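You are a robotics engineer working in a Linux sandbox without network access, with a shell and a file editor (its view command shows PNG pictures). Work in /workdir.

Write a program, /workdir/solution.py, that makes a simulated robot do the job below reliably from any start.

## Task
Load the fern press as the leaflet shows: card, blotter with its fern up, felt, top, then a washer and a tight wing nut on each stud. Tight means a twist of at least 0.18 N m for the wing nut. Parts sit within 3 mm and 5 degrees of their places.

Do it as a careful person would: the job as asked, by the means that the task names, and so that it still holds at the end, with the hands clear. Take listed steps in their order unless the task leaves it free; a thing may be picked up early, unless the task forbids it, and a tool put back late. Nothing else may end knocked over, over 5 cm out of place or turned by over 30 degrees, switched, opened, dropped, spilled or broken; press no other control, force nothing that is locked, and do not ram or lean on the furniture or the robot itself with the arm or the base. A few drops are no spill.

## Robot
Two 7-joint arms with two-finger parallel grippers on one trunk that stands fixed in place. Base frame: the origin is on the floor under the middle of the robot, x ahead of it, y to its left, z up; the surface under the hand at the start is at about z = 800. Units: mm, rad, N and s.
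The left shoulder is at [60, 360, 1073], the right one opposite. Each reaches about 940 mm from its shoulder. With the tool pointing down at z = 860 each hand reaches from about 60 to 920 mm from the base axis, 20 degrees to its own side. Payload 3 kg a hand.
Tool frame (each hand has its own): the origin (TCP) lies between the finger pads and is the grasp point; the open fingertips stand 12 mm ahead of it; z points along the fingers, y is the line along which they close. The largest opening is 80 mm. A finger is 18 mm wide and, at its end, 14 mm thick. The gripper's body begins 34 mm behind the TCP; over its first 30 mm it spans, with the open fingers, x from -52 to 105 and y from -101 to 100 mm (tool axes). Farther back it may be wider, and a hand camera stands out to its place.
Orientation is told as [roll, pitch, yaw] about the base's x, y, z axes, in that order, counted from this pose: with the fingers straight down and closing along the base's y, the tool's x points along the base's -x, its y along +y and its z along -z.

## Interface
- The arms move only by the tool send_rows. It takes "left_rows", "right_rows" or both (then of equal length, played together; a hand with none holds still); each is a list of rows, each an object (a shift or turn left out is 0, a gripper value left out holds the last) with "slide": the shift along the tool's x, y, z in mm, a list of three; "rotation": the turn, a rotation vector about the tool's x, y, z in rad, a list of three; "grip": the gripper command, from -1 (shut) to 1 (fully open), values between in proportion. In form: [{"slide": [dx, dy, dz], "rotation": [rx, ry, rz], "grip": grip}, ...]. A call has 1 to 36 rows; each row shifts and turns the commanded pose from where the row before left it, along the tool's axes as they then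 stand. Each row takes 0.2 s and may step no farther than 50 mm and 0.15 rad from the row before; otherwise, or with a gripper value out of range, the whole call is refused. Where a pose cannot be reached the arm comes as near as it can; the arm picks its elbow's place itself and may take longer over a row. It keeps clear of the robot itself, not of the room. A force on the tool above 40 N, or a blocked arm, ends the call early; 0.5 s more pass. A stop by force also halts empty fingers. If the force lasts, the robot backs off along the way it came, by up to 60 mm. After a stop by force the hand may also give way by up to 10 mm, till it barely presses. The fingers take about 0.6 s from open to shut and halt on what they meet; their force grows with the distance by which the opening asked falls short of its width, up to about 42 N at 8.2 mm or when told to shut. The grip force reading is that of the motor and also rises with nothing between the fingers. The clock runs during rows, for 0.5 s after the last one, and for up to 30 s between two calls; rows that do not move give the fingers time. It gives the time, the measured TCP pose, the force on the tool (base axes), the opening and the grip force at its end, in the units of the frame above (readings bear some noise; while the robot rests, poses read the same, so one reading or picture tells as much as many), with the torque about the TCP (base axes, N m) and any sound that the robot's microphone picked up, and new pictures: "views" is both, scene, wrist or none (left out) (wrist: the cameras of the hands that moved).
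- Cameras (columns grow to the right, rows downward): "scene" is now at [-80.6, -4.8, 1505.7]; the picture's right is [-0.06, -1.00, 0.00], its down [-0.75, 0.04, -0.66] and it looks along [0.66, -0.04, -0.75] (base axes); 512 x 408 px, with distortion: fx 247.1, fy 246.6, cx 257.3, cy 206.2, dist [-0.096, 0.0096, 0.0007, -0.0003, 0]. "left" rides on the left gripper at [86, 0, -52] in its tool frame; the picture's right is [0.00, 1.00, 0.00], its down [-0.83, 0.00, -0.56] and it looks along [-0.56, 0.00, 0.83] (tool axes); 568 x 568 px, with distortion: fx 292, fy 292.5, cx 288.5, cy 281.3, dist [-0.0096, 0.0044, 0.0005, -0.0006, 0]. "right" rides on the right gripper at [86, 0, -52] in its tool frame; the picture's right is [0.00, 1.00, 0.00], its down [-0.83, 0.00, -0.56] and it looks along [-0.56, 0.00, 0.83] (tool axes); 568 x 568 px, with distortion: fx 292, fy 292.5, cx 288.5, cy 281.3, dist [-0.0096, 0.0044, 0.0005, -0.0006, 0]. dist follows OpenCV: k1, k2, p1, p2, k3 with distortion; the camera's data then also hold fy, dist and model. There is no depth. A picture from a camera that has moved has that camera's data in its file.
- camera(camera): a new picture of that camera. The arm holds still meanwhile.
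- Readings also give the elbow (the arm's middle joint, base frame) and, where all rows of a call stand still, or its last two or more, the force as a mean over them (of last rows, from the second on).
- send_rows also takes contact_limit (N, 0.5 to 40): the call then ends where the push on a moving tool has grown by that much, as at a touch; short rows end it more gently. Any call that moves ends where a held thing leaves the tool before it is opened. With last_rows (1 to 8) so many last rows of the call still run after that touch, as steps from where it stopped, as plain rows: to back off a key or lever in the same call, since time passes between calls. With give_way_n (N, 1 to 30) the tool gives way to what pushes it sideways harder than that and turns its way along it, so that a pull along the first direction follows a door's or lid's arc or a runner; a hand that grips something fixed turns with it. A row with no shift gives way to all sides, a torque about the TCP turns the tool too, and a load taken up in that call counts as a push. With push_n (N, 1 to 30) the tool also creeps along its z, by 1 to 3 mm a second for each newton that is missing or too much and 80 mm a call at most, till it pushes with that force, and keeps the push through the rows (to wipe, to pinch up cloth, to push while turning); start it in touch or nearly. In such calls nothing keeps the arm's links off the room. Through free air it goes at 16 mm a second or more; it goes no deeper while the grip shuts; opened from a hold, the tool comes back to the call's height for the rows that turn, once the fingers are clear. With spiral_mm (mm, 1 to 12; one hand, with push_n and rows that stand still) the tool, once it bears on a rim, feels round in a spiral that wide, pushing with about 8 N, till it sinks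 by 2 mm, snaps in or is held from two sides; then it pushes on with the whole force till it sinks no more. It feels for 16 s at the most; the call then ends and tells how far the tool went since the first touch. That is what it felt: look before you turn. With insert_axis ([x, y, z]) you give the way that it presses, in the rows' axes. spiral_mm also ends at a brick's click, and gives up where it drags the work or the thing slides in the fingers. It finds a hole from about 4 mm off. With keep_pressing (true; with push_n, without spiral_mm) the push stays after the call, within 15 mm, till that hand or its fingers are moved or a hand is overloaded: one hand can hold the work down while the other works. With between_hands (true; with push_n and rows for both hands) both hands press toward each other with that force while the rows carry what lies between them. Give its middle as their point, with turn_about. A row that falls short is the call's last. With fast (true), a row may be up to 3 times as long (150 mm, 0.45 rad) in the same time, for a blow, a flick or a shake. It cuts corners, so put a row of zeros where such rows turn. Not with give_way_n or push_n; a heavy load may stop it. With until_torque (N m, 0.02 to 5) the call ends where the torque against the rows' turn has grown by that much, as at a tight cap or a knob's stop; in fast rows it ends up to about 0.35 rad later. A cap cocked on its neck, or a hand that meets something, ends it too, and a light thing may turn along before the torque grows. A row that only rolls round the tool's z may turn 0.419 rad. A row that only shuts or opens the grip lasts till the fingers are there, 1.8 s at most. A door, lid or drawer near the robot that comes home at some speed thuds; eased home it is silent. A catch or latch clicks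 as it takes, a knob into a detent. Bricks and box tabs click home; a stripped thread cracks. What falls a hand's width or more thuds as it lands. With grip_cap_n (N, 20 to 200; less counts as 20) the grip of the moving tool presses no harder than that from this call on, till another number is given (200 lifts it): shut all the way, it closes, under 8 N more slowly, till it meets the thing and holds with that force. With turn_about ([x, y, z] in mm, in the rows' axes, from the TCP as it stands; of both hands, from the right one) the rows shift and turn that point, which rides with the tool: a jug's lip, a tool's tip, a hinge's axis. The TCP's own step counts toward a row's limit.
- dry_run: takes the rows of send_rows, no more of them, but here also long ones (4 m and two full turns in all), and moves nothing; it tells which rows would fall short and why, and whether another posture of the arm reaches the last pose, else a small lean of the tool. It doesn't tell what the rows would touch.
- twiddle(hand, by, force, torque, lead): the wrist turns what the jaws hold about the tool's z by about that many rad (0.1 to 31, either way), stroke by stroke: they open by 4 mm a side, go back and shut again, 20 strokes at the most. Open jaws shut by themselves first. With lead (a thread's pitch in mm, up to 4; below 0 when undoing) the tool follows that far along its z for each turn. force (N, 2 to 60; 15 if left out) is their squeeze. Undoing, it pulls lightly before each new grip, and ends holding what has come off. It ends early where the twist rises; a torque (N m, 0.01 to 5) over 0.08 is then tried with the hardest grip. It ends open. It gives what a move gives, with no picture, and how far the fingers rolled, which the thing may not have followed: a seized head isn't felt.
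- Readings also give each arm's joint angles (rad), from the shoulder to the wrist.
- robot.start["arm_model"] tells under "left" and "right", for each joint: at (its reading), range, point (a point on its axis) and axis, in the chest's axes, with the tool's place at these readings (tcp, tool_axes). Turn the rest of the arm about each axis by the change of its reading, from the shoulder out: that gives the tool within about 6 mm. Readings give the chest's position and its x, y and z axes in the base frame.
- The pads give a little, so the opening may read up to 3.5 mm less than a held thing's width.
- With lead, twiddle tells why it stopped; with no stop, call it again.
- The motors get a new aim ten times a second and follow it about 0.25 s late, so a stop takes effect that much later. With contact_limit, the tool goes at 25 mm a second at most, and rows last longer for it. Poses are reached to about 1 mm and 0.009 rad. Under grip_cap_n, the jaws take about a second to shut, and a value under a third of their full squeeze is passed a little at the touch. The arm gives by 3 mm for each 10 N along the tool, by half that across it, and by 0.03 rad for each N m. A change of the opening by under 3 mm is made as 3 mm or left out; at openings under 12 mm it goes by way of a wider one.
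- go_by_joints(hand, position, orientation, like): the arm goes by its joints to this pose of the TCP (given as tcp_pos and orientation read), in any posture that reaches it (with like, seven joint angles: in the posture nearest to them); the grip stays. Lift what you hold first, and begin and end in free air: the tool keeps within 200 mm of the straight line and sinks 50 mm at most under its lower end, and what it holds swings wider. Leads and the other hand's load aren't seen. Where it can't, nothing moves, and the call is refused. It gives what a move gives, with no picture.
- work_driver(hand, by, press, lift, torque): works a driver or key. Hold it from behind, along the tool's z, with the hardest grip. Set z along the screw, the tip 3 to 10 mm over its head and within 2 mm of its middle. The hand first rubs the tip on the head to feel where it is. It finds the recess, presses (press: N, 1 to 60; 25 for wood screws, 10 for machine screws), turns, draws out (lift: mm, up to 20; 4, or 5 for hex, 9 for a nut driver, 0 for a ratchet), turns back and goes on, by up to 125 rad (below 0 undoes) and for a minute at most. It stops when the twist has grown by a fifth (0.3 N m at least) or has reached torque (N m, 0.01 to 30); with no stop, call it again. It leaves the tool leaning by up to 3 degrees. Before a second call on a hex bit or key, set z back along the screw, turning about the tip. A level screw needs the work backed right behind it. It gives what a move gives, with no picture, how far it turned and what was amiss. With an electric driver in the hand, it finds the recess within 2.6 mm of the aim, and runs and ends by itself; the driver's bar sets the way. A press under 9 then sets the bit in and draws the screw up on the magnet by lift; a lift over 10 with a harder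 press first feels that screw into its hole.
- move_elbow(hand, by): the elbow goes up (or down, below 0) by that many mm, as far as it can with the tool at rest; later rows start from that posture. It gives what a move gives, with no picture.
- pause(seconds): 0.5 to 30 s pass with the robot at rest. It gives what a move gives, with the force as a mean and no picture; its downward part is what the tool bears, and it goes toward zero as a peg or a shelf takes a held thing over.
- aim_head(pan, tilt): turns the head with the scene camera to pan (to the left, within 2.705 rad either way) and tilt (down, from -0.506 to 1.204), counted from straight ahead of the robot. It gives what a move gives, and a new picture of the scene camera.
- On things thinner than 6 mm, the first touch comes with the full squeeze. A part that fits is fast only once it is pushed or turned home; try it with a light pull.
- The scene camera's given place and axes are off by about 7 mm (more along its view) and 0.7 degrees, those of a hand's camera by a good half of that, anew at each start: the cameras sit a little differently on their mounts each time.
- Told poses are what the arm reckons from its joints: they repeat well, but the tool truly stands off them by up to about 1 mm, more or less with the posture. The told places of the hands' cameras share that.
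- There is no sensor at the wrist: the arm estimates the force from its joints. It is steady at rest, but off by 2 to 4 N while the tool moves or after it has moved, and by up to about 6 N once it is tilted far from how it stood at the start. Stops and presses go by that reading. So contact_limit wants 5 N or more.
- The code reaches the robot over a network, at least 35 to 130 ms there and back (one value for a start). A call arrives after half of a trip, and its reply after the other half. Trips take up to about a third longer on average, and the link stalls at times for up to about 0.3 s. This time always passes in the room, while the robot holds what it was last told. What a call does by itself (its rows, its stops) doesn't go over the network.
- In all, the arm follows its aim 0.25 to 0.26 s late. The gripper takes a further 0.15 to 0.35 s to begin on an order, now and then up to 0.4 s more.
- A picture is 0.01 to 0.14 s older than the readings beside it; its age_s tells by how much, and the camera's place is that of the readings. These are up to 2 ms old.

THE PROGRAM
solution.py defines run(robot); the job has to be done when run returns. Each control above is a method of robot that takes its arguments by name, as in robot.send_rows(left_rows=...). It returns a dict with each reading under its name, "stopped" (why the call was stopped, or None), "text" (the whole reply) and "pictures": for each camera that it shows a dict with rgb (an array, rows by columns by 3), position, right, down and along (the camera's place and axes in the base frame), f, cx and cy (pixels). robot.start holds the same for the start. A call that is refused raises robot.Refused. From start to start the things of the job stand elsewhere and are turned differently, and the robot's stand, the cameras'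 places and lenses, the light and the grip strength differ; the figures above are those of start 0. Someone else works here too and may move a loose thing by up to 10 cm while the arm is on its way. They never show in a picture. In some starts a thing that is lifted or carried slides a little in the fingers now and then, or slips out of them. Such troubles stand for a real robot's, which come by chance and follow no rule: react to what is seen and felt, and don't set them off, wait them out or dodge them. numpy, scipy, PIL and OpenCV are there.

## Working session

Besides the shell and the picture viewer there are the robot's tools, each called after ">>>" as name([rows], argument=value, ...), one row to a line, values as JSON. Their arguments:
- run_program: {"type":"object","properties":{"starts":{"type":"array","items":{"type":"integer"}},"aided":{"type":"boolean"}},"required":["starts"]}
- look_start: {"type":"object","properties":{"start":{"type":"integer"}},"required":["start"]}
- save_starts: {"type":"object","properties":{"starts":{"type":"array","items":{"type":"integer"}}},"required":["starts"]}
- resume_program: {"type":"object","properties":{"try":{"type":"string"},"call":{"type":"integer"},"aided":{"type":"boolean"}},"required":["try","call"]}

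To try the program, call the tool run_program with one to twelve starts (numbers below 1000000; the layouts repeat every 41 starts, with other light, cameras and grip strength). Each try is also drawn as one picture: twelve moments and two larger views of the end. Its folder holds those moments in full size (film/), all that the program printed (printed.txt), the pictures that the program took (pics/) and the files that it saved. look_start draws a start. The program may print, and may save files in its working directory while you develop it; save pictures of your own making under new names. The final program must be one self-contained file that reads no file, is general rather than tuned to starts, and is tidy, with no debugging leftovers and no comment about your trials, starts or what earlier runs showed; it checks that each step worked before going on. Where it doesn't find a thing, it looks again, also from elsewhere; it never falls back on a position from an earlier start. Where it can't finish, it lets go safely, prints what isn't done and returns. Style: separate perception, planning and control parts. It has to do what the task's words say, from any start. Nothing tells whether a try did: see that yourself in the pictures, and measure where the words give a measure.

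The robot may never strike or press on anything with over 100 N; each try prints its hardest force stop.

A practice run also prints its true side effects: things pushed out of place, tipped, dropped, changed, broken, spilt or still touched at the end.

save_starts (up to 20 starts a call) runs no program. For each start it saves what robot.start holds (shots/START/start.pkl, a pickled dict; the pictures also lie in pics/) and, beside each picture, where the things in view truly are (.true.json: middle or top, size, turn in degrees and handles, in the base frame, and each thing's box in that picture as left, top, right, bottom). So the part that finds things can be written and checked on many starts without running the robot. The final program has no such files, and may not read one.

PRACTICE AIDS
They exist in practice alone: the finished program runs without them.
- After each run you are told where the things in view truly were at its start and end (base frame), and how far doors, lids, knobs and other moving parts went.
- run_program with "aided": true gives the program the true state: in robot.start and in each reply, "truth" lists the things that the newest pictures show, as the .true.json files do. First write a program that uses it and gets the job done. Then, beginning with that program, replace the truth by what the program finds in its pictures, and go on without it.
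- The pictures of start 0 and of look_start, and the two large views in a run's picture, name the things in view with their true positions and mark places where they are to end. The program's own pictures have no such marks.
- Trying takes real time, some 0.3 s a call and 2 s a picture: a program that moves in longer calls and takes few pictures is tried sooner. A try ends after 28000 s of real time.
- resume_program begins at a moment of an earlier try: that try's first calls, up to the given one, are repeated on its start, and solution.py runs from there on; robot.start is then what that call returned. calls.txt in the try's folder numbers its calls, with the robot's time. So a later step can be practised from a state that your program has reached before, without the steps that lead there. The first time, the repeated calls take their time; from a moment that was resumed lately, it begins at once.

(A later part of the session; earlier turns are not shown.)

>>> run_program(starts=[80,114,125,180,245,276,320,364,373,420,470,517])

```text
start 80: the program ran to its end; ended at 591 s after 381 calls; force stops 0; side effects: none; picture: runs/028_start80/film.png
truly, at the start (base frame, mm): brown backing card middle [745.0, -315.0, 879.0], turned -90.0 degrees; fern blotter middle [635.0, -315.0, 879.0], turned -90.0 degrees; blue felt pad middle [690.0, -315.0, 879.0], turned -90.0 degrees; press top middle [680.0, 115.0, 839.0], turned -90.0 degrees; washer middle [530.0, -25.0, 818.0], turned -90.0 degrees; washer middle [530.0, -75.0, 818.0], turned -90.0 degrees; washer middle [530.0, -125.0, 818.0], turned -90.0 degrees; washer middle [530.0, -175.0, 818.0], turned -90.0 degrees; wing nut middle [672.0, 1.0, 816.0], turned -172.0 degrees; wing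 nut middle [624.0, -3.0, 816.0], turned -172.0 degrees; wing nut middle [493.0, -265.0, 816.0], turned 159.0 degrees; wing nut middle [571.0, -264.0, 816.0], turned -158.0 degrees; fern press board middle [630.0, -100.0, 814.0], turned -90.0 degrees; press base middle [675.0, -100.0, 838.0], turned -90.0 degrees
truly, at the end (base frame, mm): brown backing card middle [669.0, -97.0, 828.0], turned 91.0 degrees; fern blotter middle [672.0, -97.0, 832.0], turned -89.0 degrees; blue felt pad middle [671.0, -97.0, 837.0], turned 92.0 degrees; press top middle [672.0, -97.0, 856.0], turned -89.0 degrees; washer middle [587.0, -10.0, 810.0], turned 139.0 degrees; washer middle [613.0, -158.0, 853.0], turned -99.0 degrees; washer middle [732.0, -155.0, 853.0], turned 24.0 degrees; wing nut middle [669.0, 4.0, 816.0], turned -171.0 degrees; wing nut middle [513.0, 112.0, 815.0], turned -113.0 degrees; wing nut middle [501.0, -259.0, 815.0], turned 158.0 degrees; wing nut middle [521.0, -234.0, 815.0], turned 30.0 degrees; unstapled canvas middle [570.0, 700.0, 810.0], turned 90.0 degrees

start 114: the program ran to its end; ended at 942 s after 538 calls; force stops 0; side effects: none; picture: runs/028_start114/film.png
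truly, at the start (base frame, mm): brown backing card middle [545.0, -265.0, 879.0], turned -90.0 degrees; fern blotter middle [435.0, -265.0, 879.0], turned -90.0 degrees; blue felt pad middle [490.0, -265.0, 879.0], turned -90.0 degrees; press top middle [480.0, 165.0, 839.0], turned -90.0 degrees; wing nut middle [330.0, 210.0, 818.0], turned -120.0 degrees; wing nut middle [279.0, -52.0, 816.0], turned -79.0 degrees; wing nut middle [304.0, -248.0, 816.0], turned -151.0 degrees; wing nut middle [279.0, -378.0, 807.0], turned 81.0 degrees; fern press leaflet middle [729.0, 154.0, 933.0], turned -93.0 degrees; press base middle [475.0, -50.0, 838.0], turned -90.0 degrees; fern press board middle [430.0, -50.0, 814.0], turned -90.0 degrees; blunt pencil middle [664.0, -590.0, 803.0], turned 95.0 degrees; rinsing jar middle [570.0, -670.0, 850.0], turned 90.0 degrees; blunt pencil middle [692.0, -600.0, 803.0], turned 91.0 degrees; paint dish middle [850.0, -250.0, 811.0], turned 90.0 degrees
truly, at the end (base frame, mm): brown backing card middle [481.0, -47.0, 828.0], turned 89.0 degrees; fern blotter middle [485.0, -48.0, 832.0], turned -91.0 degrees; blue felt pad middle [483.0, -48.0, 837.0], turned 89.0 degrees; press top middle [483.0, -47.0, 856.0], turned -91.0 degrees; washer middle [544.0, 12.0, 853.0], turned -24.0 degrees; washer middle [469.0, 53.0, 810.0], turned -104.0 degrees; washer middle [421.0, -106.0, 853.0], turned -92.0 degrees; wing nut middle [343.0, 216.0, 818.0], turned -121.0 degrees; wing nut middle [288.0, -48.0, 816.0], turned -80.0 degrees; wing nut middle [306.0, -243.0, 816.0], turned -152.0 degrees; wing nut middle [279.0, -378.0, 807.0], turned 81.0 degrees; staple gun lever middle [575.0, 778.0, 937.0], turned to -0.0 degrees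 (shut 0.0, open 22.0); unstapled canvas middle [370.0, 750.0, 810.0], turned 90.0 degrees; rinsing jar middle [570.0, -670.0, 850.0], turned 90.0 degrees; tube tray middle [310.0, -850.0, 815.0], turned 90.0 degrees; staple gun middle [590.0, 780.0, 852.0], turned -170.0 degrees
truly, parts that move: staple gun lever turns from 0 (shut) to 22 (open) degrees: -0 at the start, -0 to -0 on the way, -0 at the end

start 125: the program ran to its end; ended at 1831 s after 1059 calls; force stops 1, the hardest at 40 N; side effects: none; picture: runs/028_start125/film.png
truly, at the start (base frame, mm): brown backing card middle [545.0, -315.0, 879.0], turned -90.0 degrees; fern blotter middle [435.0, -315.0, 879.0], turned -90.0 degrees; blue felt pad middle [490.0, -315.0, 879.0], turned -90.0 degrees; press top middle [480.0, 115.0, 839.0], turned -90.0 degrees; washer middle [330.0, -25.0, 818.0], turned -90.0 degrees; washer middle [330.0, -75.0, 818.0], turned -90.0 degrees; washer middle [330.0, -125.0, 818.0], turned -90.0 degrees; washer middle [330.0, -175.0, 818.0], turned -90.0 degrees; wing nut middle [330.0, 160.0, 818.0], turned -120.0 degrees; wing nut middle [271.0, -105.0, 807.0], turned 30.0 degrees; wing nut middle [274.0, -246.0, 808.0], turned 156.0 degrees; wing nut middle [392.0, -287.0, 816.0], turned 71.0 degrees; press base middle [475.0, -100.0, 838.0], turned -90.0 degrees; fern press board middle [430.0, -100.0, 814.0], turned -90.0 degrees
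truly, at the end (base frame, mm): brown backing card middle [476.0, -99.0, 828.0], turned 90.0 degrees; fern blotter middle [476.0, -100.0, 832.0], turned -90.0 degrees; blue felt pad middle [475.0, -100.0, 837.0], turned 90.0 degrees; press top middle [476.0, -100.0, 856.0], turned -90.0 degrees; washer middle [416.0, -159.0, 853.0], turned -25.0 degrees; washer middle [415.0, -40.0, 853.0], turned 90.0 degrees; washer middle [535.0, -159.0, 853.0], turned 90.0 degrees; washer middle [535.0, -40.0, 853.0], turned 22.0 degrees; wing nut middle [331.0, 160.0, 818.0], turned -120.0 degrees; wing nut middle [536.0, -39.0, 868.0], turned -92.0 degrees; wing nut middle [475.0, -50.0, 861.0], turned -18.0 degrees; wing nut middle [536.0, -159.0, 868.0], turned 90.0 degrees; staple gun lever middle [575.0, 728.0, 937.0], turned to -0.0 degrees (shut 0.0, open 22.0); unstapled canvas middle [370.0, 700.0, 810.0], turned 90.0 degrees; rinsing jar middle [570.0, -720.0, 850.0], turned 90.0 degrees; staple gun middle [590.0, 730.0, 852.0], turned -170.0 degrees
truly, parts that move: staple gun lever turns from 0 (shut) to 22 (open) degrees: -0 at the start, -0 to -0 on the way, -0 at the end; top plan chest drawer slides from 0 (shut) to 613 (open) mm: 0 at the start, 0 to 0 on the way, 0 at the end

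start 180: the program ran to its end; ended at 1476 s after 840 calls; force stops 0; side effects: none; picture: runs/028_start180/film.png
truly, at the start (base frame, mm): brown backing card middle [645.0, -165.0, 879.0], turned -90.0 degrees; fern blotter middle [535.0, -165.0, 879.0], turned -90.0 degrees; blue felt pad middle [590.0, -165.0, 879.0], turned -90.0 degrees; press top middle [580.0, 265.0, 839.0], turned -90.0 degrees; washer middle [430.0, 125.0, 818.0], turned -90.0 degrees; washer middle [430.0, 75.0, 818.0], turned -90.0 degrees; washer middle [430.0, 25.0, 818.0], turned -90.0 degrees; washer middle [430.0, -25.0, 818.0], turned -90.0 degrees; wing nut middle [386.0, 41.0, 816.0], turned -87.0 degrees; wing nut middle [583.0, 154.0, 816.0], turned -140.0 degrees; wing nut middle [372.0, -272.0, 807.0], turned 48.0 degrees; wing nut middle [492.0, -110.0, 816.0], turned 107.0 degrees; press base middle [575.0, 50.0, 838.0], turned -90.0 degrees; fern press board middle [530.0, 50.0, 814.0], turned -90.0 degrees; fern press leaflet middle [840.0, 245.0, 933.0], turned -92.0 degrees
truly, at the end (base frame, mm): brown backing card middle [568.0, 54.0, 828.0], turned 92.0 degrees; fern blotter middle [570.0, 54.0, 832.0], turned -89.0 degrees; blue felt pad middle [571.0, 54.0, 837.0], turned 91.0 degrees; press top middle [569.0, 55.0, 856.0], turned -88.0 degrees; washer middle [628.0, 137.0, 818.0], turned -82.0 degrees; washer middle [437.0, 76.0, 814.0], turned -84.0 degrees; washer middle [511.0, -8.0, 853.0], turned -83.0 degrees; washer middle [633.0, -3.0, 853.0], turned 28.0 degrees; wing nut middle [364.0, 41.0, 806.0], turned -129.0 degrees; wing nut middle [579.0, 159.0, 816.0], turned -139.0 degrees; wing nut middle [356.0, -295.0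, 807.0], turned 65.0 degrees; wing nut middle [505.0, -107.0, 815.0], turned 104.0 degrees; tube tray middle [410.0, -750.0, 815.0], turned 90.0 degrees; unstapled canvas middle [470.0, 850.0, 810.0], turned 90.0 degrees
truly, parts that move: top plan chest drawer slides from 0 (shut) to 613 (open) mm: 0 at the start, 0 to 0 on the way, 0 at the end

start 245: the program ran to its end; ended at 2612 s after 1453 calls; force stops 0; side effects: none; picture: runs/028_start245/film.png
truly, at the start (base frame, mm): brown backing card middle [595.0, -215.0, 879.0], turned -90.0 degrees; fern blotter middle [485.0, -215.0, 879.0], turned -90.0 degrees; blue felt pad middle [540.0, -215.0, 879.0], turned -90.0 degrees; press top middle [530.0, 215.0, 839.0], turned -90.0 degrees; washer middle [380.0, 75.0, 818.0], turned -90.0 degrees; washer middle [380.0, 25.0, 818.0], turned -90.0 degrees; washer middle [380.0, -25.0, 818.0], turned -90.0 degrees; washer middle [380.0, -75.0, 818.0], turned -90.0 degrees; wing nut middle [380.0, 260.0, 818.0], turned -120.0 degrees; wing nut middle [346.0, -41.0, 816.0], turned 94.0 degrees; wing nut middle [395.0, -177.0, 816.0], turned -63.0 degrees; wing nut middle [425.0, -257.0, 816.0], turned 58.0 degrees; fern press leaflet middle [783.0, 202.0, 933.0], turned -94.0 degrees; press base middle [525.0, 0.0, 838.0], turned -90.0 degrees; fern press board middle [480.0, 0.0, 814.0], turned -90.0 degrees; blunt pencil middle [714.0, -540.0, 803.0], turned 95.0 degrees
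truly, at the end (base frame, mm): brown backing card middle [528.0, 1.0, 828.0], turned 91.0 degrees; fern blotter middle [531.0, 1.0, 832.0], turned -89.0 degrees; blue felt pad middle [529.0, 1.0, 837.0], turned 91.0 degrees; press top middle [530.0, 1.0, 856.0], turned -89.0 degrees; washer middle [395.0, 78.0, 814.0], turned -97.0 degrees; washer middle [588.0, 62.0, 853.0], turned -91.0 degrees; washer middle [382.0, -19.0, 826.0], turned -91.0 degrees; washer middle [589.0, -58.0, 853.0], turned 114.0 degrees; wing nut middle [360.0, 270.0, 815.0], turned -105.0 degrees; wing nut middle [305.0, -41.0, 806.0], turned 83.0 degrees; wing nut middle [373.0, -192.0, 816.0], turned -40.0 degrees; wing nut middle [428.0, -255.0, 816.0], turned 69.0 degrees; tube tray middle [360.0, -800.0, 815.0], turned 90.0 degrees; unstapled canvas middle [420.0, 800.0, 810.0], turned 90.0 degrees; rinsing jar middle [620.0, -620.0, 850.0], turned 90.0 degrees
truly, parts that move: staple gun lever turns from 0 (shut) to 22 (open) degrees: -0 at the start, -0 to -0 on the way, -0 at the end; hair dryer switch turns from -12 (shut) to 12 (open) degrees: -12 at the start, -12 to -12 on the way, -12 at the end

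start 276: the program ran to its end; ended at 2722 s after 1850 calls; force stops 0; side effects: none; picture: runs/028_start276/film.png
truly, at the start (base frame, mm): brown backing card middle [595.0, -315.0, 879.0], turned -90.0 degrees; fern blotter middle [485.0, -315.0, 879.0], turned -90.0 degrees; blue felt pad middle [540.0, -315.0, 879.0], turned -90.0 degrees; press top middle [530.0, 115.0, 839.0], turned -90.0 degrees; washer middle [380.0, -25.0, 818.0], turned -90.0 degrees; washer middle [380.0, -75.0, 818.0], turned -90.0 degrees; washer middle [380.0, -125.0, 818.0], turned -90.0 degrees; washer middle [380.0, -175.0, 818.0], turned -90.0 degrees; wing nut middle [380.0, 160.0, 818.0], turned -120.0 degrees; wing nut middle [421.0, 25.0, 816.0], turned -64.0 degrees; wing nut middle [333.0, -281.0, 813.0], turned 164.0 degrees; wing nut middle [391.0, -329.0, 816.0], turned 35.0 degrees; fern press leaflet middle [803.0, 103.0, 933.0], turned -88.0 degrees; press base middle [525.0, -100.0, 838.0], turned -90.0 degrees; fern press board middle [480.0, -100.0, 814.0], turned -90.0 degrees
truly, at the end (base frame, mm): brown backing card middle [522.0, -98.0, 828.0], turned 91.0 degrees; fern blotter middle [524.0, -99.0, 832.0], turned -89.0 degrees; blue felt pad middle [523.0, -99.0, 837.0], turned 91.0 degrees; press top middle [524.0, -98.0, 856.0], turned -89.0 degrees; washer middle [583.0, -38.0, 853.0], turned 23.0 degrees; washer middle [463.0, -39.0, 853.0], turned -43.0 degrees; washer middle [465.0, -159.0, 853.0], turned -81.0 degrees; washer middle [586.0, -157.0, 853.0], turned 22.0 degrees; wing nut middle [343.0, 183.0, 816.0], turned -67.0 degrees; wing nut middle [520.0, -62.0, 861.0], turned 84.0 degrees; wing nut middle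 [583.0, -37.0, 868.0], turned -86.0 degrees; wing nut middle [463.0, -39.0, 868.0], turned -92.0 degrees; unstapled canvas middle [420.0, 700.0, 810.0], turned 90.0 degrees; tube tray middle [360.0, -900.0, 815.0], turned 90.0 degrees; rinsing jar middle [620.0, -720.0, 850.0], turned 90.0 degrees; staple gun middle [640.0, 730.0, 852.0], turned -170.0 degrees
truly, parts that move: staple gun lever turns from 0 (shut) to 22 (open) degrees: -0 at the start, -0 to -0 on the way, -0 at the end; hair dryer switch turns from -12 (shut) to 12 (open) degrees: -12 at the start, -12 to -12 on the way, -12 at the end; top plan chest drawer slides from 0 (shut) to 613 (open) mm: 0 at the start, 0 to 0 on the way, 0 at the end

start 320: the program ran to its end; ended at 760 s after 458 calls; force stops 1, the hardest at 40 N; side effects: fern nut is still touched; picture: runs/028_start320/film.png
truly, at the start (base frame, mm): brown backing card middle [595.0, -265.0, 879.0], turned -90.0 degrees; fern blotter middle [485.0, -265.0, 879.0], turned -90.0 degrees; blue felt pad middle [540.0, -265.0, 879.0], turned -90.0 degrees; press top middle [530.0, 165.0, 839.0], turned -90.0 degrees; washer middle [380.0, 25.0, 818.0], turned -90.0 degrees; washer middle [380.0, -25.0, 818.0], turned -90.0 degrees; washer middle [380.0, -75.0, 818.0], turned -90.0 degrees; washer middle [380.0, -125.0, 818.0], turned -90.0 degrees; wing nut middle [340.0, 34.0, 816.0], turned -109.0 degrees; wing nut middle [406.0, 74.0, 816.0], turned 83.0 degrees; wing nut middle [323.0, -248.0, 807.0], turned 62.0 degrees; fern press leaflet middle [769.0, 151.0, 933.0], turned -95.0 degrees; press base middle [525.0, -50.0, 838.0], turned -90.0 degrees; fern press board middle [480.0,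 -50.0, 814.0], turned -90.0 degrees
truly, at the end (base frame, mm): brown backing card middle [520.0, -44.0, 828.0], turned 92.0 degrees; fern blotter middle [524.0, -44.0, 832.0], turned -89.0 degrees; blue felt pad middle [523.0, -44.0, 837.0], turned 92.0 degrees; press top middle [523.0, -44.0, 856.0], turned -88.0 degrees; washer middle [384.0, 25.0, 818.0], turned -60.0 degrees; washer middle [426.0, -28.0, 810.0], turned -105.0 degrees; washer middle [466.0, -106.0, 853.0], turned -83.0 degrees; washer middle [584.0, -102.0, 853.0], turned 22.0 degrees; wing nut middle [293.0, 31.0, 807.0], turned -60.0 degrees; wing nut middle [358.0, 87.0, 816.0], turned -1.0 degrees; wing nut middle [640.0, -257.0, 808.0], turned -34.0 degrees; wing nut middle [108.0, -259.0, 746.0], turned -16.0 degrees; unstapled canvas middle [420.0, 750.0, 810.0], turned 90.0 degrees; tube tray middle [360.0, -850.0, 815.0], turned 90.0 degrees; rinsing jar middle [620.0, -670.0, 850.0], turned 90.0 degrees
truly, parts that move: staple gun lever turns from 0 (shut) to 22 (open) degrees: -0 at the start, -0 to -0 on the way, -0 at the end

start 364: the program ran to its end; ended at 1920 s after 1231 calls; force stops 0; side effects: none; picture: runs/028_start364/film.png
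truly, at the start (base frame, mm): brown backing card middle [645.0, -165.0, 879.0], turned -90.0 degrees; fern blotter middle [535.0, -165.0, 879.0], turned -90.0 degrees; blue felt pad middle [590.0, -165.0, 879.0], turned -90.0 degrees; press top middle [580.0, 265.0, 839.0], turned -90.0 degrees; washer middle [430.0, 125.0, 818.0], turned -90.0 degrees; wing nut middle [372.0, 170.0, 808.0], turned -2.0 degrees; wing nut middle [430.0, 220.0, 818.0], turned -100.0 degrees; wing nut middle [374.0, -86.0, 808.0], turned 163.0 degrees; wing nut middle [443.0, -126.0, 816.0], turned -29.0 degrees; fern press leaflet middle [874.0, 246.0, 933.0], turned -89.0 degrees; press base middle [575.0, 50.0, 838.0], turned -90.0 degrees; fern press board middle [530.0, 50.0, 814.0], turned -90.0 degrees
truly, at the end (base frame, mm): brown backing card middle [540.0, 56.0, 833.0], turned 92.0 degrees; fern blotter middle [543.0, 56.0, 837.0], turned -88.0 degrees; blue felt pad middle [543.0, 56.0, 841.0], turned 92.0 degrees; press top middle [544.0, 56.0, 860.0], turned -88.0 degrees; washer middle [601.0, 117.0, 855.0], turned -23.0 degrees; washer middle [406.0, 78.0, 821.0], turned -121.0 degrees; washer middle [604.0, -2.0, 855.0], turned 24.0 degrees; wing nut middle [372.0, 227.0, 827.0], turned -115.0 degrees; wing nut middle [417.0, -134.0, 826.0], turned -22.0 degrees; tube tray middle [410.0, -750.0, 815.0], turned 90.0 degrees; unstapled canvas middle [470.0, 850.0, 810.0], turned 90.0 degrees
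truly, parts that move: top plan chest drawer slides from 0 (shut) to 613 (open) mm: 0 at the start, 0 to 0 on the way, 0 at the end; staple gun lever turns from 0 (shut) to 22 (open) degrees: -0 at the start, -0 to -0 on the way, -0 at the end; hair dryer switch turns from -12 (shut) to 12 (open) degrees: -12 at the start, -12 to -12 on the way, -12 at the end

start 373: the program ran to its end; ended at 1990 s after 1163 calls; force stops 0; side effects: none; picture: runs/028_start373/film.png
truly, at the start (base frame, mm): brown backing card middle [745.0, -215.0, 879.0], turned -90.0 degrees; fern blotter middle [635.0, -215.0, 879.0], turned -90.0 degrees; blue felt pad middle [690.0, -215.0, 879.0], turned -90.0 degrees; press top middle [680.0, 215.0, 839.0], turned -90.0 degrees; washer middle [530.0, 75.0, 818.0], turned -90.0 degrees; washer middle [530.0, 25.0, 818.0], turned -90.0 degrees; washer middle [530.0, -25.0, 818.0], turned -90.0 degrees; washer middle [530.0, -75.0, 818.0], turned -90.0 degrees; wing nut middle [543.0, 116.0, 816.0], turned -101.0 degrees; wing nut middle [486.0, -89.0, 816.0], turned 22.0 degrees; wing nut middle [507.0, -137.0, 816.0], turned 57.0 degrees; wing nut middle [564.0, -224.0, 816.0], turned 106.0 degrees; fern press leaflet middle [926.0, 201.0, 933.0], turned -90.0 degrees; press base middle [675.0, 0.0, 838.0], turned -90.0 degrees; fern press board middle [630.0, 0.0, 814.0], turned -90.0 degrees
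truly, at the end (base frame, mm): brown backing card middle [675.0, 0.0, 828.0], turned 90.0 degrees; fern blotter middle [678.0, 1.0, 832.0], turned -90.0 degrees; blue felt pad middle [676.0, 1.0, 836.0], turned 90.0 degrees; press top middle [677.0, 1.0, 855.0], turned -90.0 degrees; washer middle [736.0, 61.0, 852.0], turned -20.0 degrees; washer middle [617.0, 60.0, 852.0], turned 70.0 degrees; washer middle [738.0, -59.0, 852.0], turned 22.0 degrees; wing nut middle [737.0, 61.0, 862.0], turned 141.0 degrees; wing nut middle [617.0, 60.0, 863.0], turned -124.0 degrees; wing nut middle [738.0, -59.0, 862.0], turned 176.0 degrees; wing nut middle [618.0, -60.0, 863.0], turned -56.0 degrees; tube tray middle [510.0, -800.0, 815.0], turned 90.0 degrees; unstapled canvas middle [570.0, 800.0, 810.0], turned 90.0 degrees
truly, parts that move: top plan chest drawer slides from 0 (shut) to 613 (open) mm: 0 at the start, 0 to 0 on the way, 0 at the end

start 420: the program ran to its end; ended at 1866 s after 1093 calls; force stops 0; side effects: none; picture: runs/028_start420/film.png
truly, at the start (base frame, mm): brown backing card middle [695.0, -315.0, 879.0], turned -90.0 degrees; fern blotter middle [585.0, -315.0, 879.0], turned -90.0 degrees; blue felt pad middle [640.0, -315.0, 879.0], turned -90.0 degrees; press top middle [630.0, 115.0, 839.0], turned -90.0 degrees; washer middle [480.0, -25.0, 818.0], turned -90.0 degrees; washer middle [480.0, -75.0, 818.0], turned -90.0 degrees; washer middle [480.0, -125.0, 818.0], turned -90.0 degrees; washer middle [480.0, -175.0, 818.0], turned -90.0 degrees; wing nut middle [485.0, 9.0, 816.0], turned -8.0 degrees; wing nut middle [438.0, -31.0, 816.0], turned -41.0 degrees; wing nut middle [503.0, -319.0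, 816.0], turned 173.0 degrees; fern press board middle [580.0, -100.0, 814.0], turned -90.0 degrees; press base middle [625.0, -100.0, 838.0], turned -90.0 degrees; fern press leaflet middle [906.0, 102.0, 933.0], turned -89.0 degrees
truly, at the end (base frame, mm): brown backing card middle [622.0, -101.0, 828.0], turned 89.0 degrees; fern blotter middle [622.0, -101.0, 832.0], turned -91.0 degrees; blue felt pad middle [622.0, -100.0, 836.0], turned 89.0 degrees; press top middle [622.0, -101.0, 855.0], turned -91.0 degrees; washer middle [682.0, -41.0, 852.0], turned -24.0 degrees; washer middle [563.0, -40.0, 852.0], turned 90.0 degrees; washer middle [561.0, -160.0, 852.0], turned -86.0 degrees; wing nut middle [683.0, -41.0, 862.0], turned -51.0 degrees; wing nut middle [563.0, -41.0, 862.0], turned 57.0 degrees; wing nut middle [562.0, -161.0, 862.0], turned -11.0 degrees; wing nut middle [682.0, -161.0, 863.0], turned 26.0 degrees; unstapled canvas middle [520.0, 700.0, 810.0], turned 90.0 degrees; tube tray middle [460.0, -900.0, 815.0], turned 90.0 degrees; staple gun lever middle [725.0, 728.0, 937.0], turned to -0.0 degrees (shut 0.0, open 22.0)
truly, parts that move: staple gun lever turns from 0 (shut) to 22 (open) degrees: -0 at the start, -0 to -0 on the way, -0 at the end; top plan chest drawer slides from 0 (shut) to 613 (open) mm: 0 at the start, 0 to 0 on the way, 0 at the end

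start 470: the program ran to its end; ended at 1793 s after 1139 calls; force stops 0; side effects: none; picture: runs/028_start470/film.png
truly, at the start (base frame, mm): brown backing card middle [695.0, -265.0, 879.0], turned -90.0 degrees; fern blotter middle [585.0, -265.0, 879.0], turned -90.0 degrees; blue felt pad middle [640.0, -265.0, 879.0], turned -90.0 degrees; press top middle [630.0, 165.0, 839.0], turned -90.0 degrees; washer middle [480.0, 25.0, 818.0], turned -90.0 degrees; washer middle [480.0, -25.0, 818.0], turned -90.0 degrees; washer middle [480.0, -75.0, 818.0], turned -90.0 degrees; washer middle [480.0, -125.0, 818.0], turned -90.0 degrees; wing nut middle [480.0, 210.0, 818.0], turned -120.0 degrees; wing nut middle [480.0, 120.0, 818.0], turned -100.0 degrees; wing nut middle [663.0, -180.0, 816.0], turned -95.0 degrees; wing nut middle [524.0, -248.0, 816.0], turned 174.0 degrees; press base middle [625.0, -50.0, 838.0], turned -90.0 degrees; fern press board middle [580.0, -50.0, 814.0], turned -90.0 degrees; fern press leaflet middle [917.0, 144.0, 933.0], turned -87.0 degrees
truly, at the end (base frame, mm): brown backing card middle [625.0, -52.0, 828.0], turned 90.0 degrees; fern blotter middle [627.0, -51.0, 832.0], turned -90.0 degrees; blue felt pad middle [626.0, -51.0, 836.0], turned 91.0 degrees; press top middle [627.0, -51.0, 855.0], turned -90.0 degrees; washer middle [687.0, 8.0, 852.0], turned -18.0 degrees; washer middle [567.0, 8.0, 852.0], turned 81.0 degrees; washer middle [567.0, -111.0, 852.0], turned -93.0 degrees; wing nut middle [567.0, 9.0, 863.0], turned 50.0 degrees; wing nut middle [687.0, 8.0, 862.0], turned 106.0 degrees; wing nut middle [687.0, -112.0, 862.0], turned 8.0 degrees; wing nut middle [567.0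, -111.0, 863.0], turned 166.0 degrees; unstapled canvas middle [520.0, 750.0, 810.0], turned 90.0 degrees; tube tray middle [460.0, -850.0, 815.0], turned 90.0 degrees
truly, parts that move: top plan chest drawer slides from 0 (shut) to 613 (open) mm: 0 at the start, 0 to 0 on the way, 0 at the end

start 517: the program ran to its end; ended at 613 s after 404 calls; force stops 0; side effects: none; picture: runs/028_start517/film.png
truly, at the start (base frame, mm): brown backing card middle [745.0, -215.0, 879.0], turned -90.0 degrees; fern blotter middle [635.0, -215.0, 879.0], turned -90.0 degrees; blue felt pad middle [690.0, -215.0, 879.0], turned -90.0 degrees; press top middle [680.0, 215.0, 839.0], turned -90.0 degrees; washer middle [530.0, 75.0, 818.0], turned -90.0 degrees; washer middle [530.0, 25.0, 818.0], turned -90.0 degrees; washer middle [530.0, -25.0, 818.0], turned -90.0 degrees; washer middle [530.0, -75.0, 818.0], turned -90.0 degrees; wing nut middle [578.0, 121.0, 816.0], turned 75.0 degrees; wing nut middle [473.0, 1.0, 810.0], turned -10.0 degrees; wing nut middle [567.0, -146.0, 816.0], turned 84.0 degrees; wing nut middle [499.0, -217.0, 816.0], turned -18.0 degrees; press base middle [675.0, 0.0, 838.0], turned -90.0 degrees; fern press board middle [630.0, 0.0, 814.0], turned -90.0 degrees; fern press leaflet middle [891.0, 201.0, 933.0], turned -90.0 degrees
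truly, at the end (base frame, mm): brown backing card middle [645.0, 13.0, 831.0], turned 94.0 degrees; fern blotter middle [649.0, 13.0, 835.0], turned -86.0 degrees; blue felt pad middle [647.0, 13.0, 840.0], turned 94.0 degrees; press top middle [648.0, 13.0, 859.0], turned -86.0 degrees; washer middle [508.0, 80.0, 817.0], turned -71.0 degrees; washer middle [513.0, 27.0, 817.0], turned -83.0 degrees; washer middle [710.0, -43.0, 854.0], turned 27.0 degrees; wing nut middle [511.0, 131.0, 822.0], turned 95.0 degrees; wing nut middle [445.0, 11.0, 814.0], turned -6.0 degrees; wing nut middle [539.0, -144.0, 825.0], turned 157.0 degrees; wing nut middle [496.0, -222.0, 823.0], turned -2.0 degrees; tube tray middle [510.0, -800.0, 815.0], turned 90.0 degrees; unstapled canvas middle [570.0, 800.0, 810.0], turned 90.0 degrees
```

```bash
cd /workdir; ls; ls runs | tail -15; wc -l src/*
```

```text
bak
build.sh
dev
pics
runs
shots
solution.py
src
start0
tab.py
026_start0
026_start37
027_start37
028_start114
028_start125
028_start180
028_start245
028_start276
028_start320
028_start364
028_start373
028_start420
028_start470
028_start517
028_start80
  158 src/a_geometry.py
  259 src/b_vision.py
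  217 src/c_parts.py
   84 src/c_xnuts.py
   68 src/d_kin.py
  385 src/e_plan.py
  277 src/f_control.py
  581 src/g_job.py
 2029 total
```

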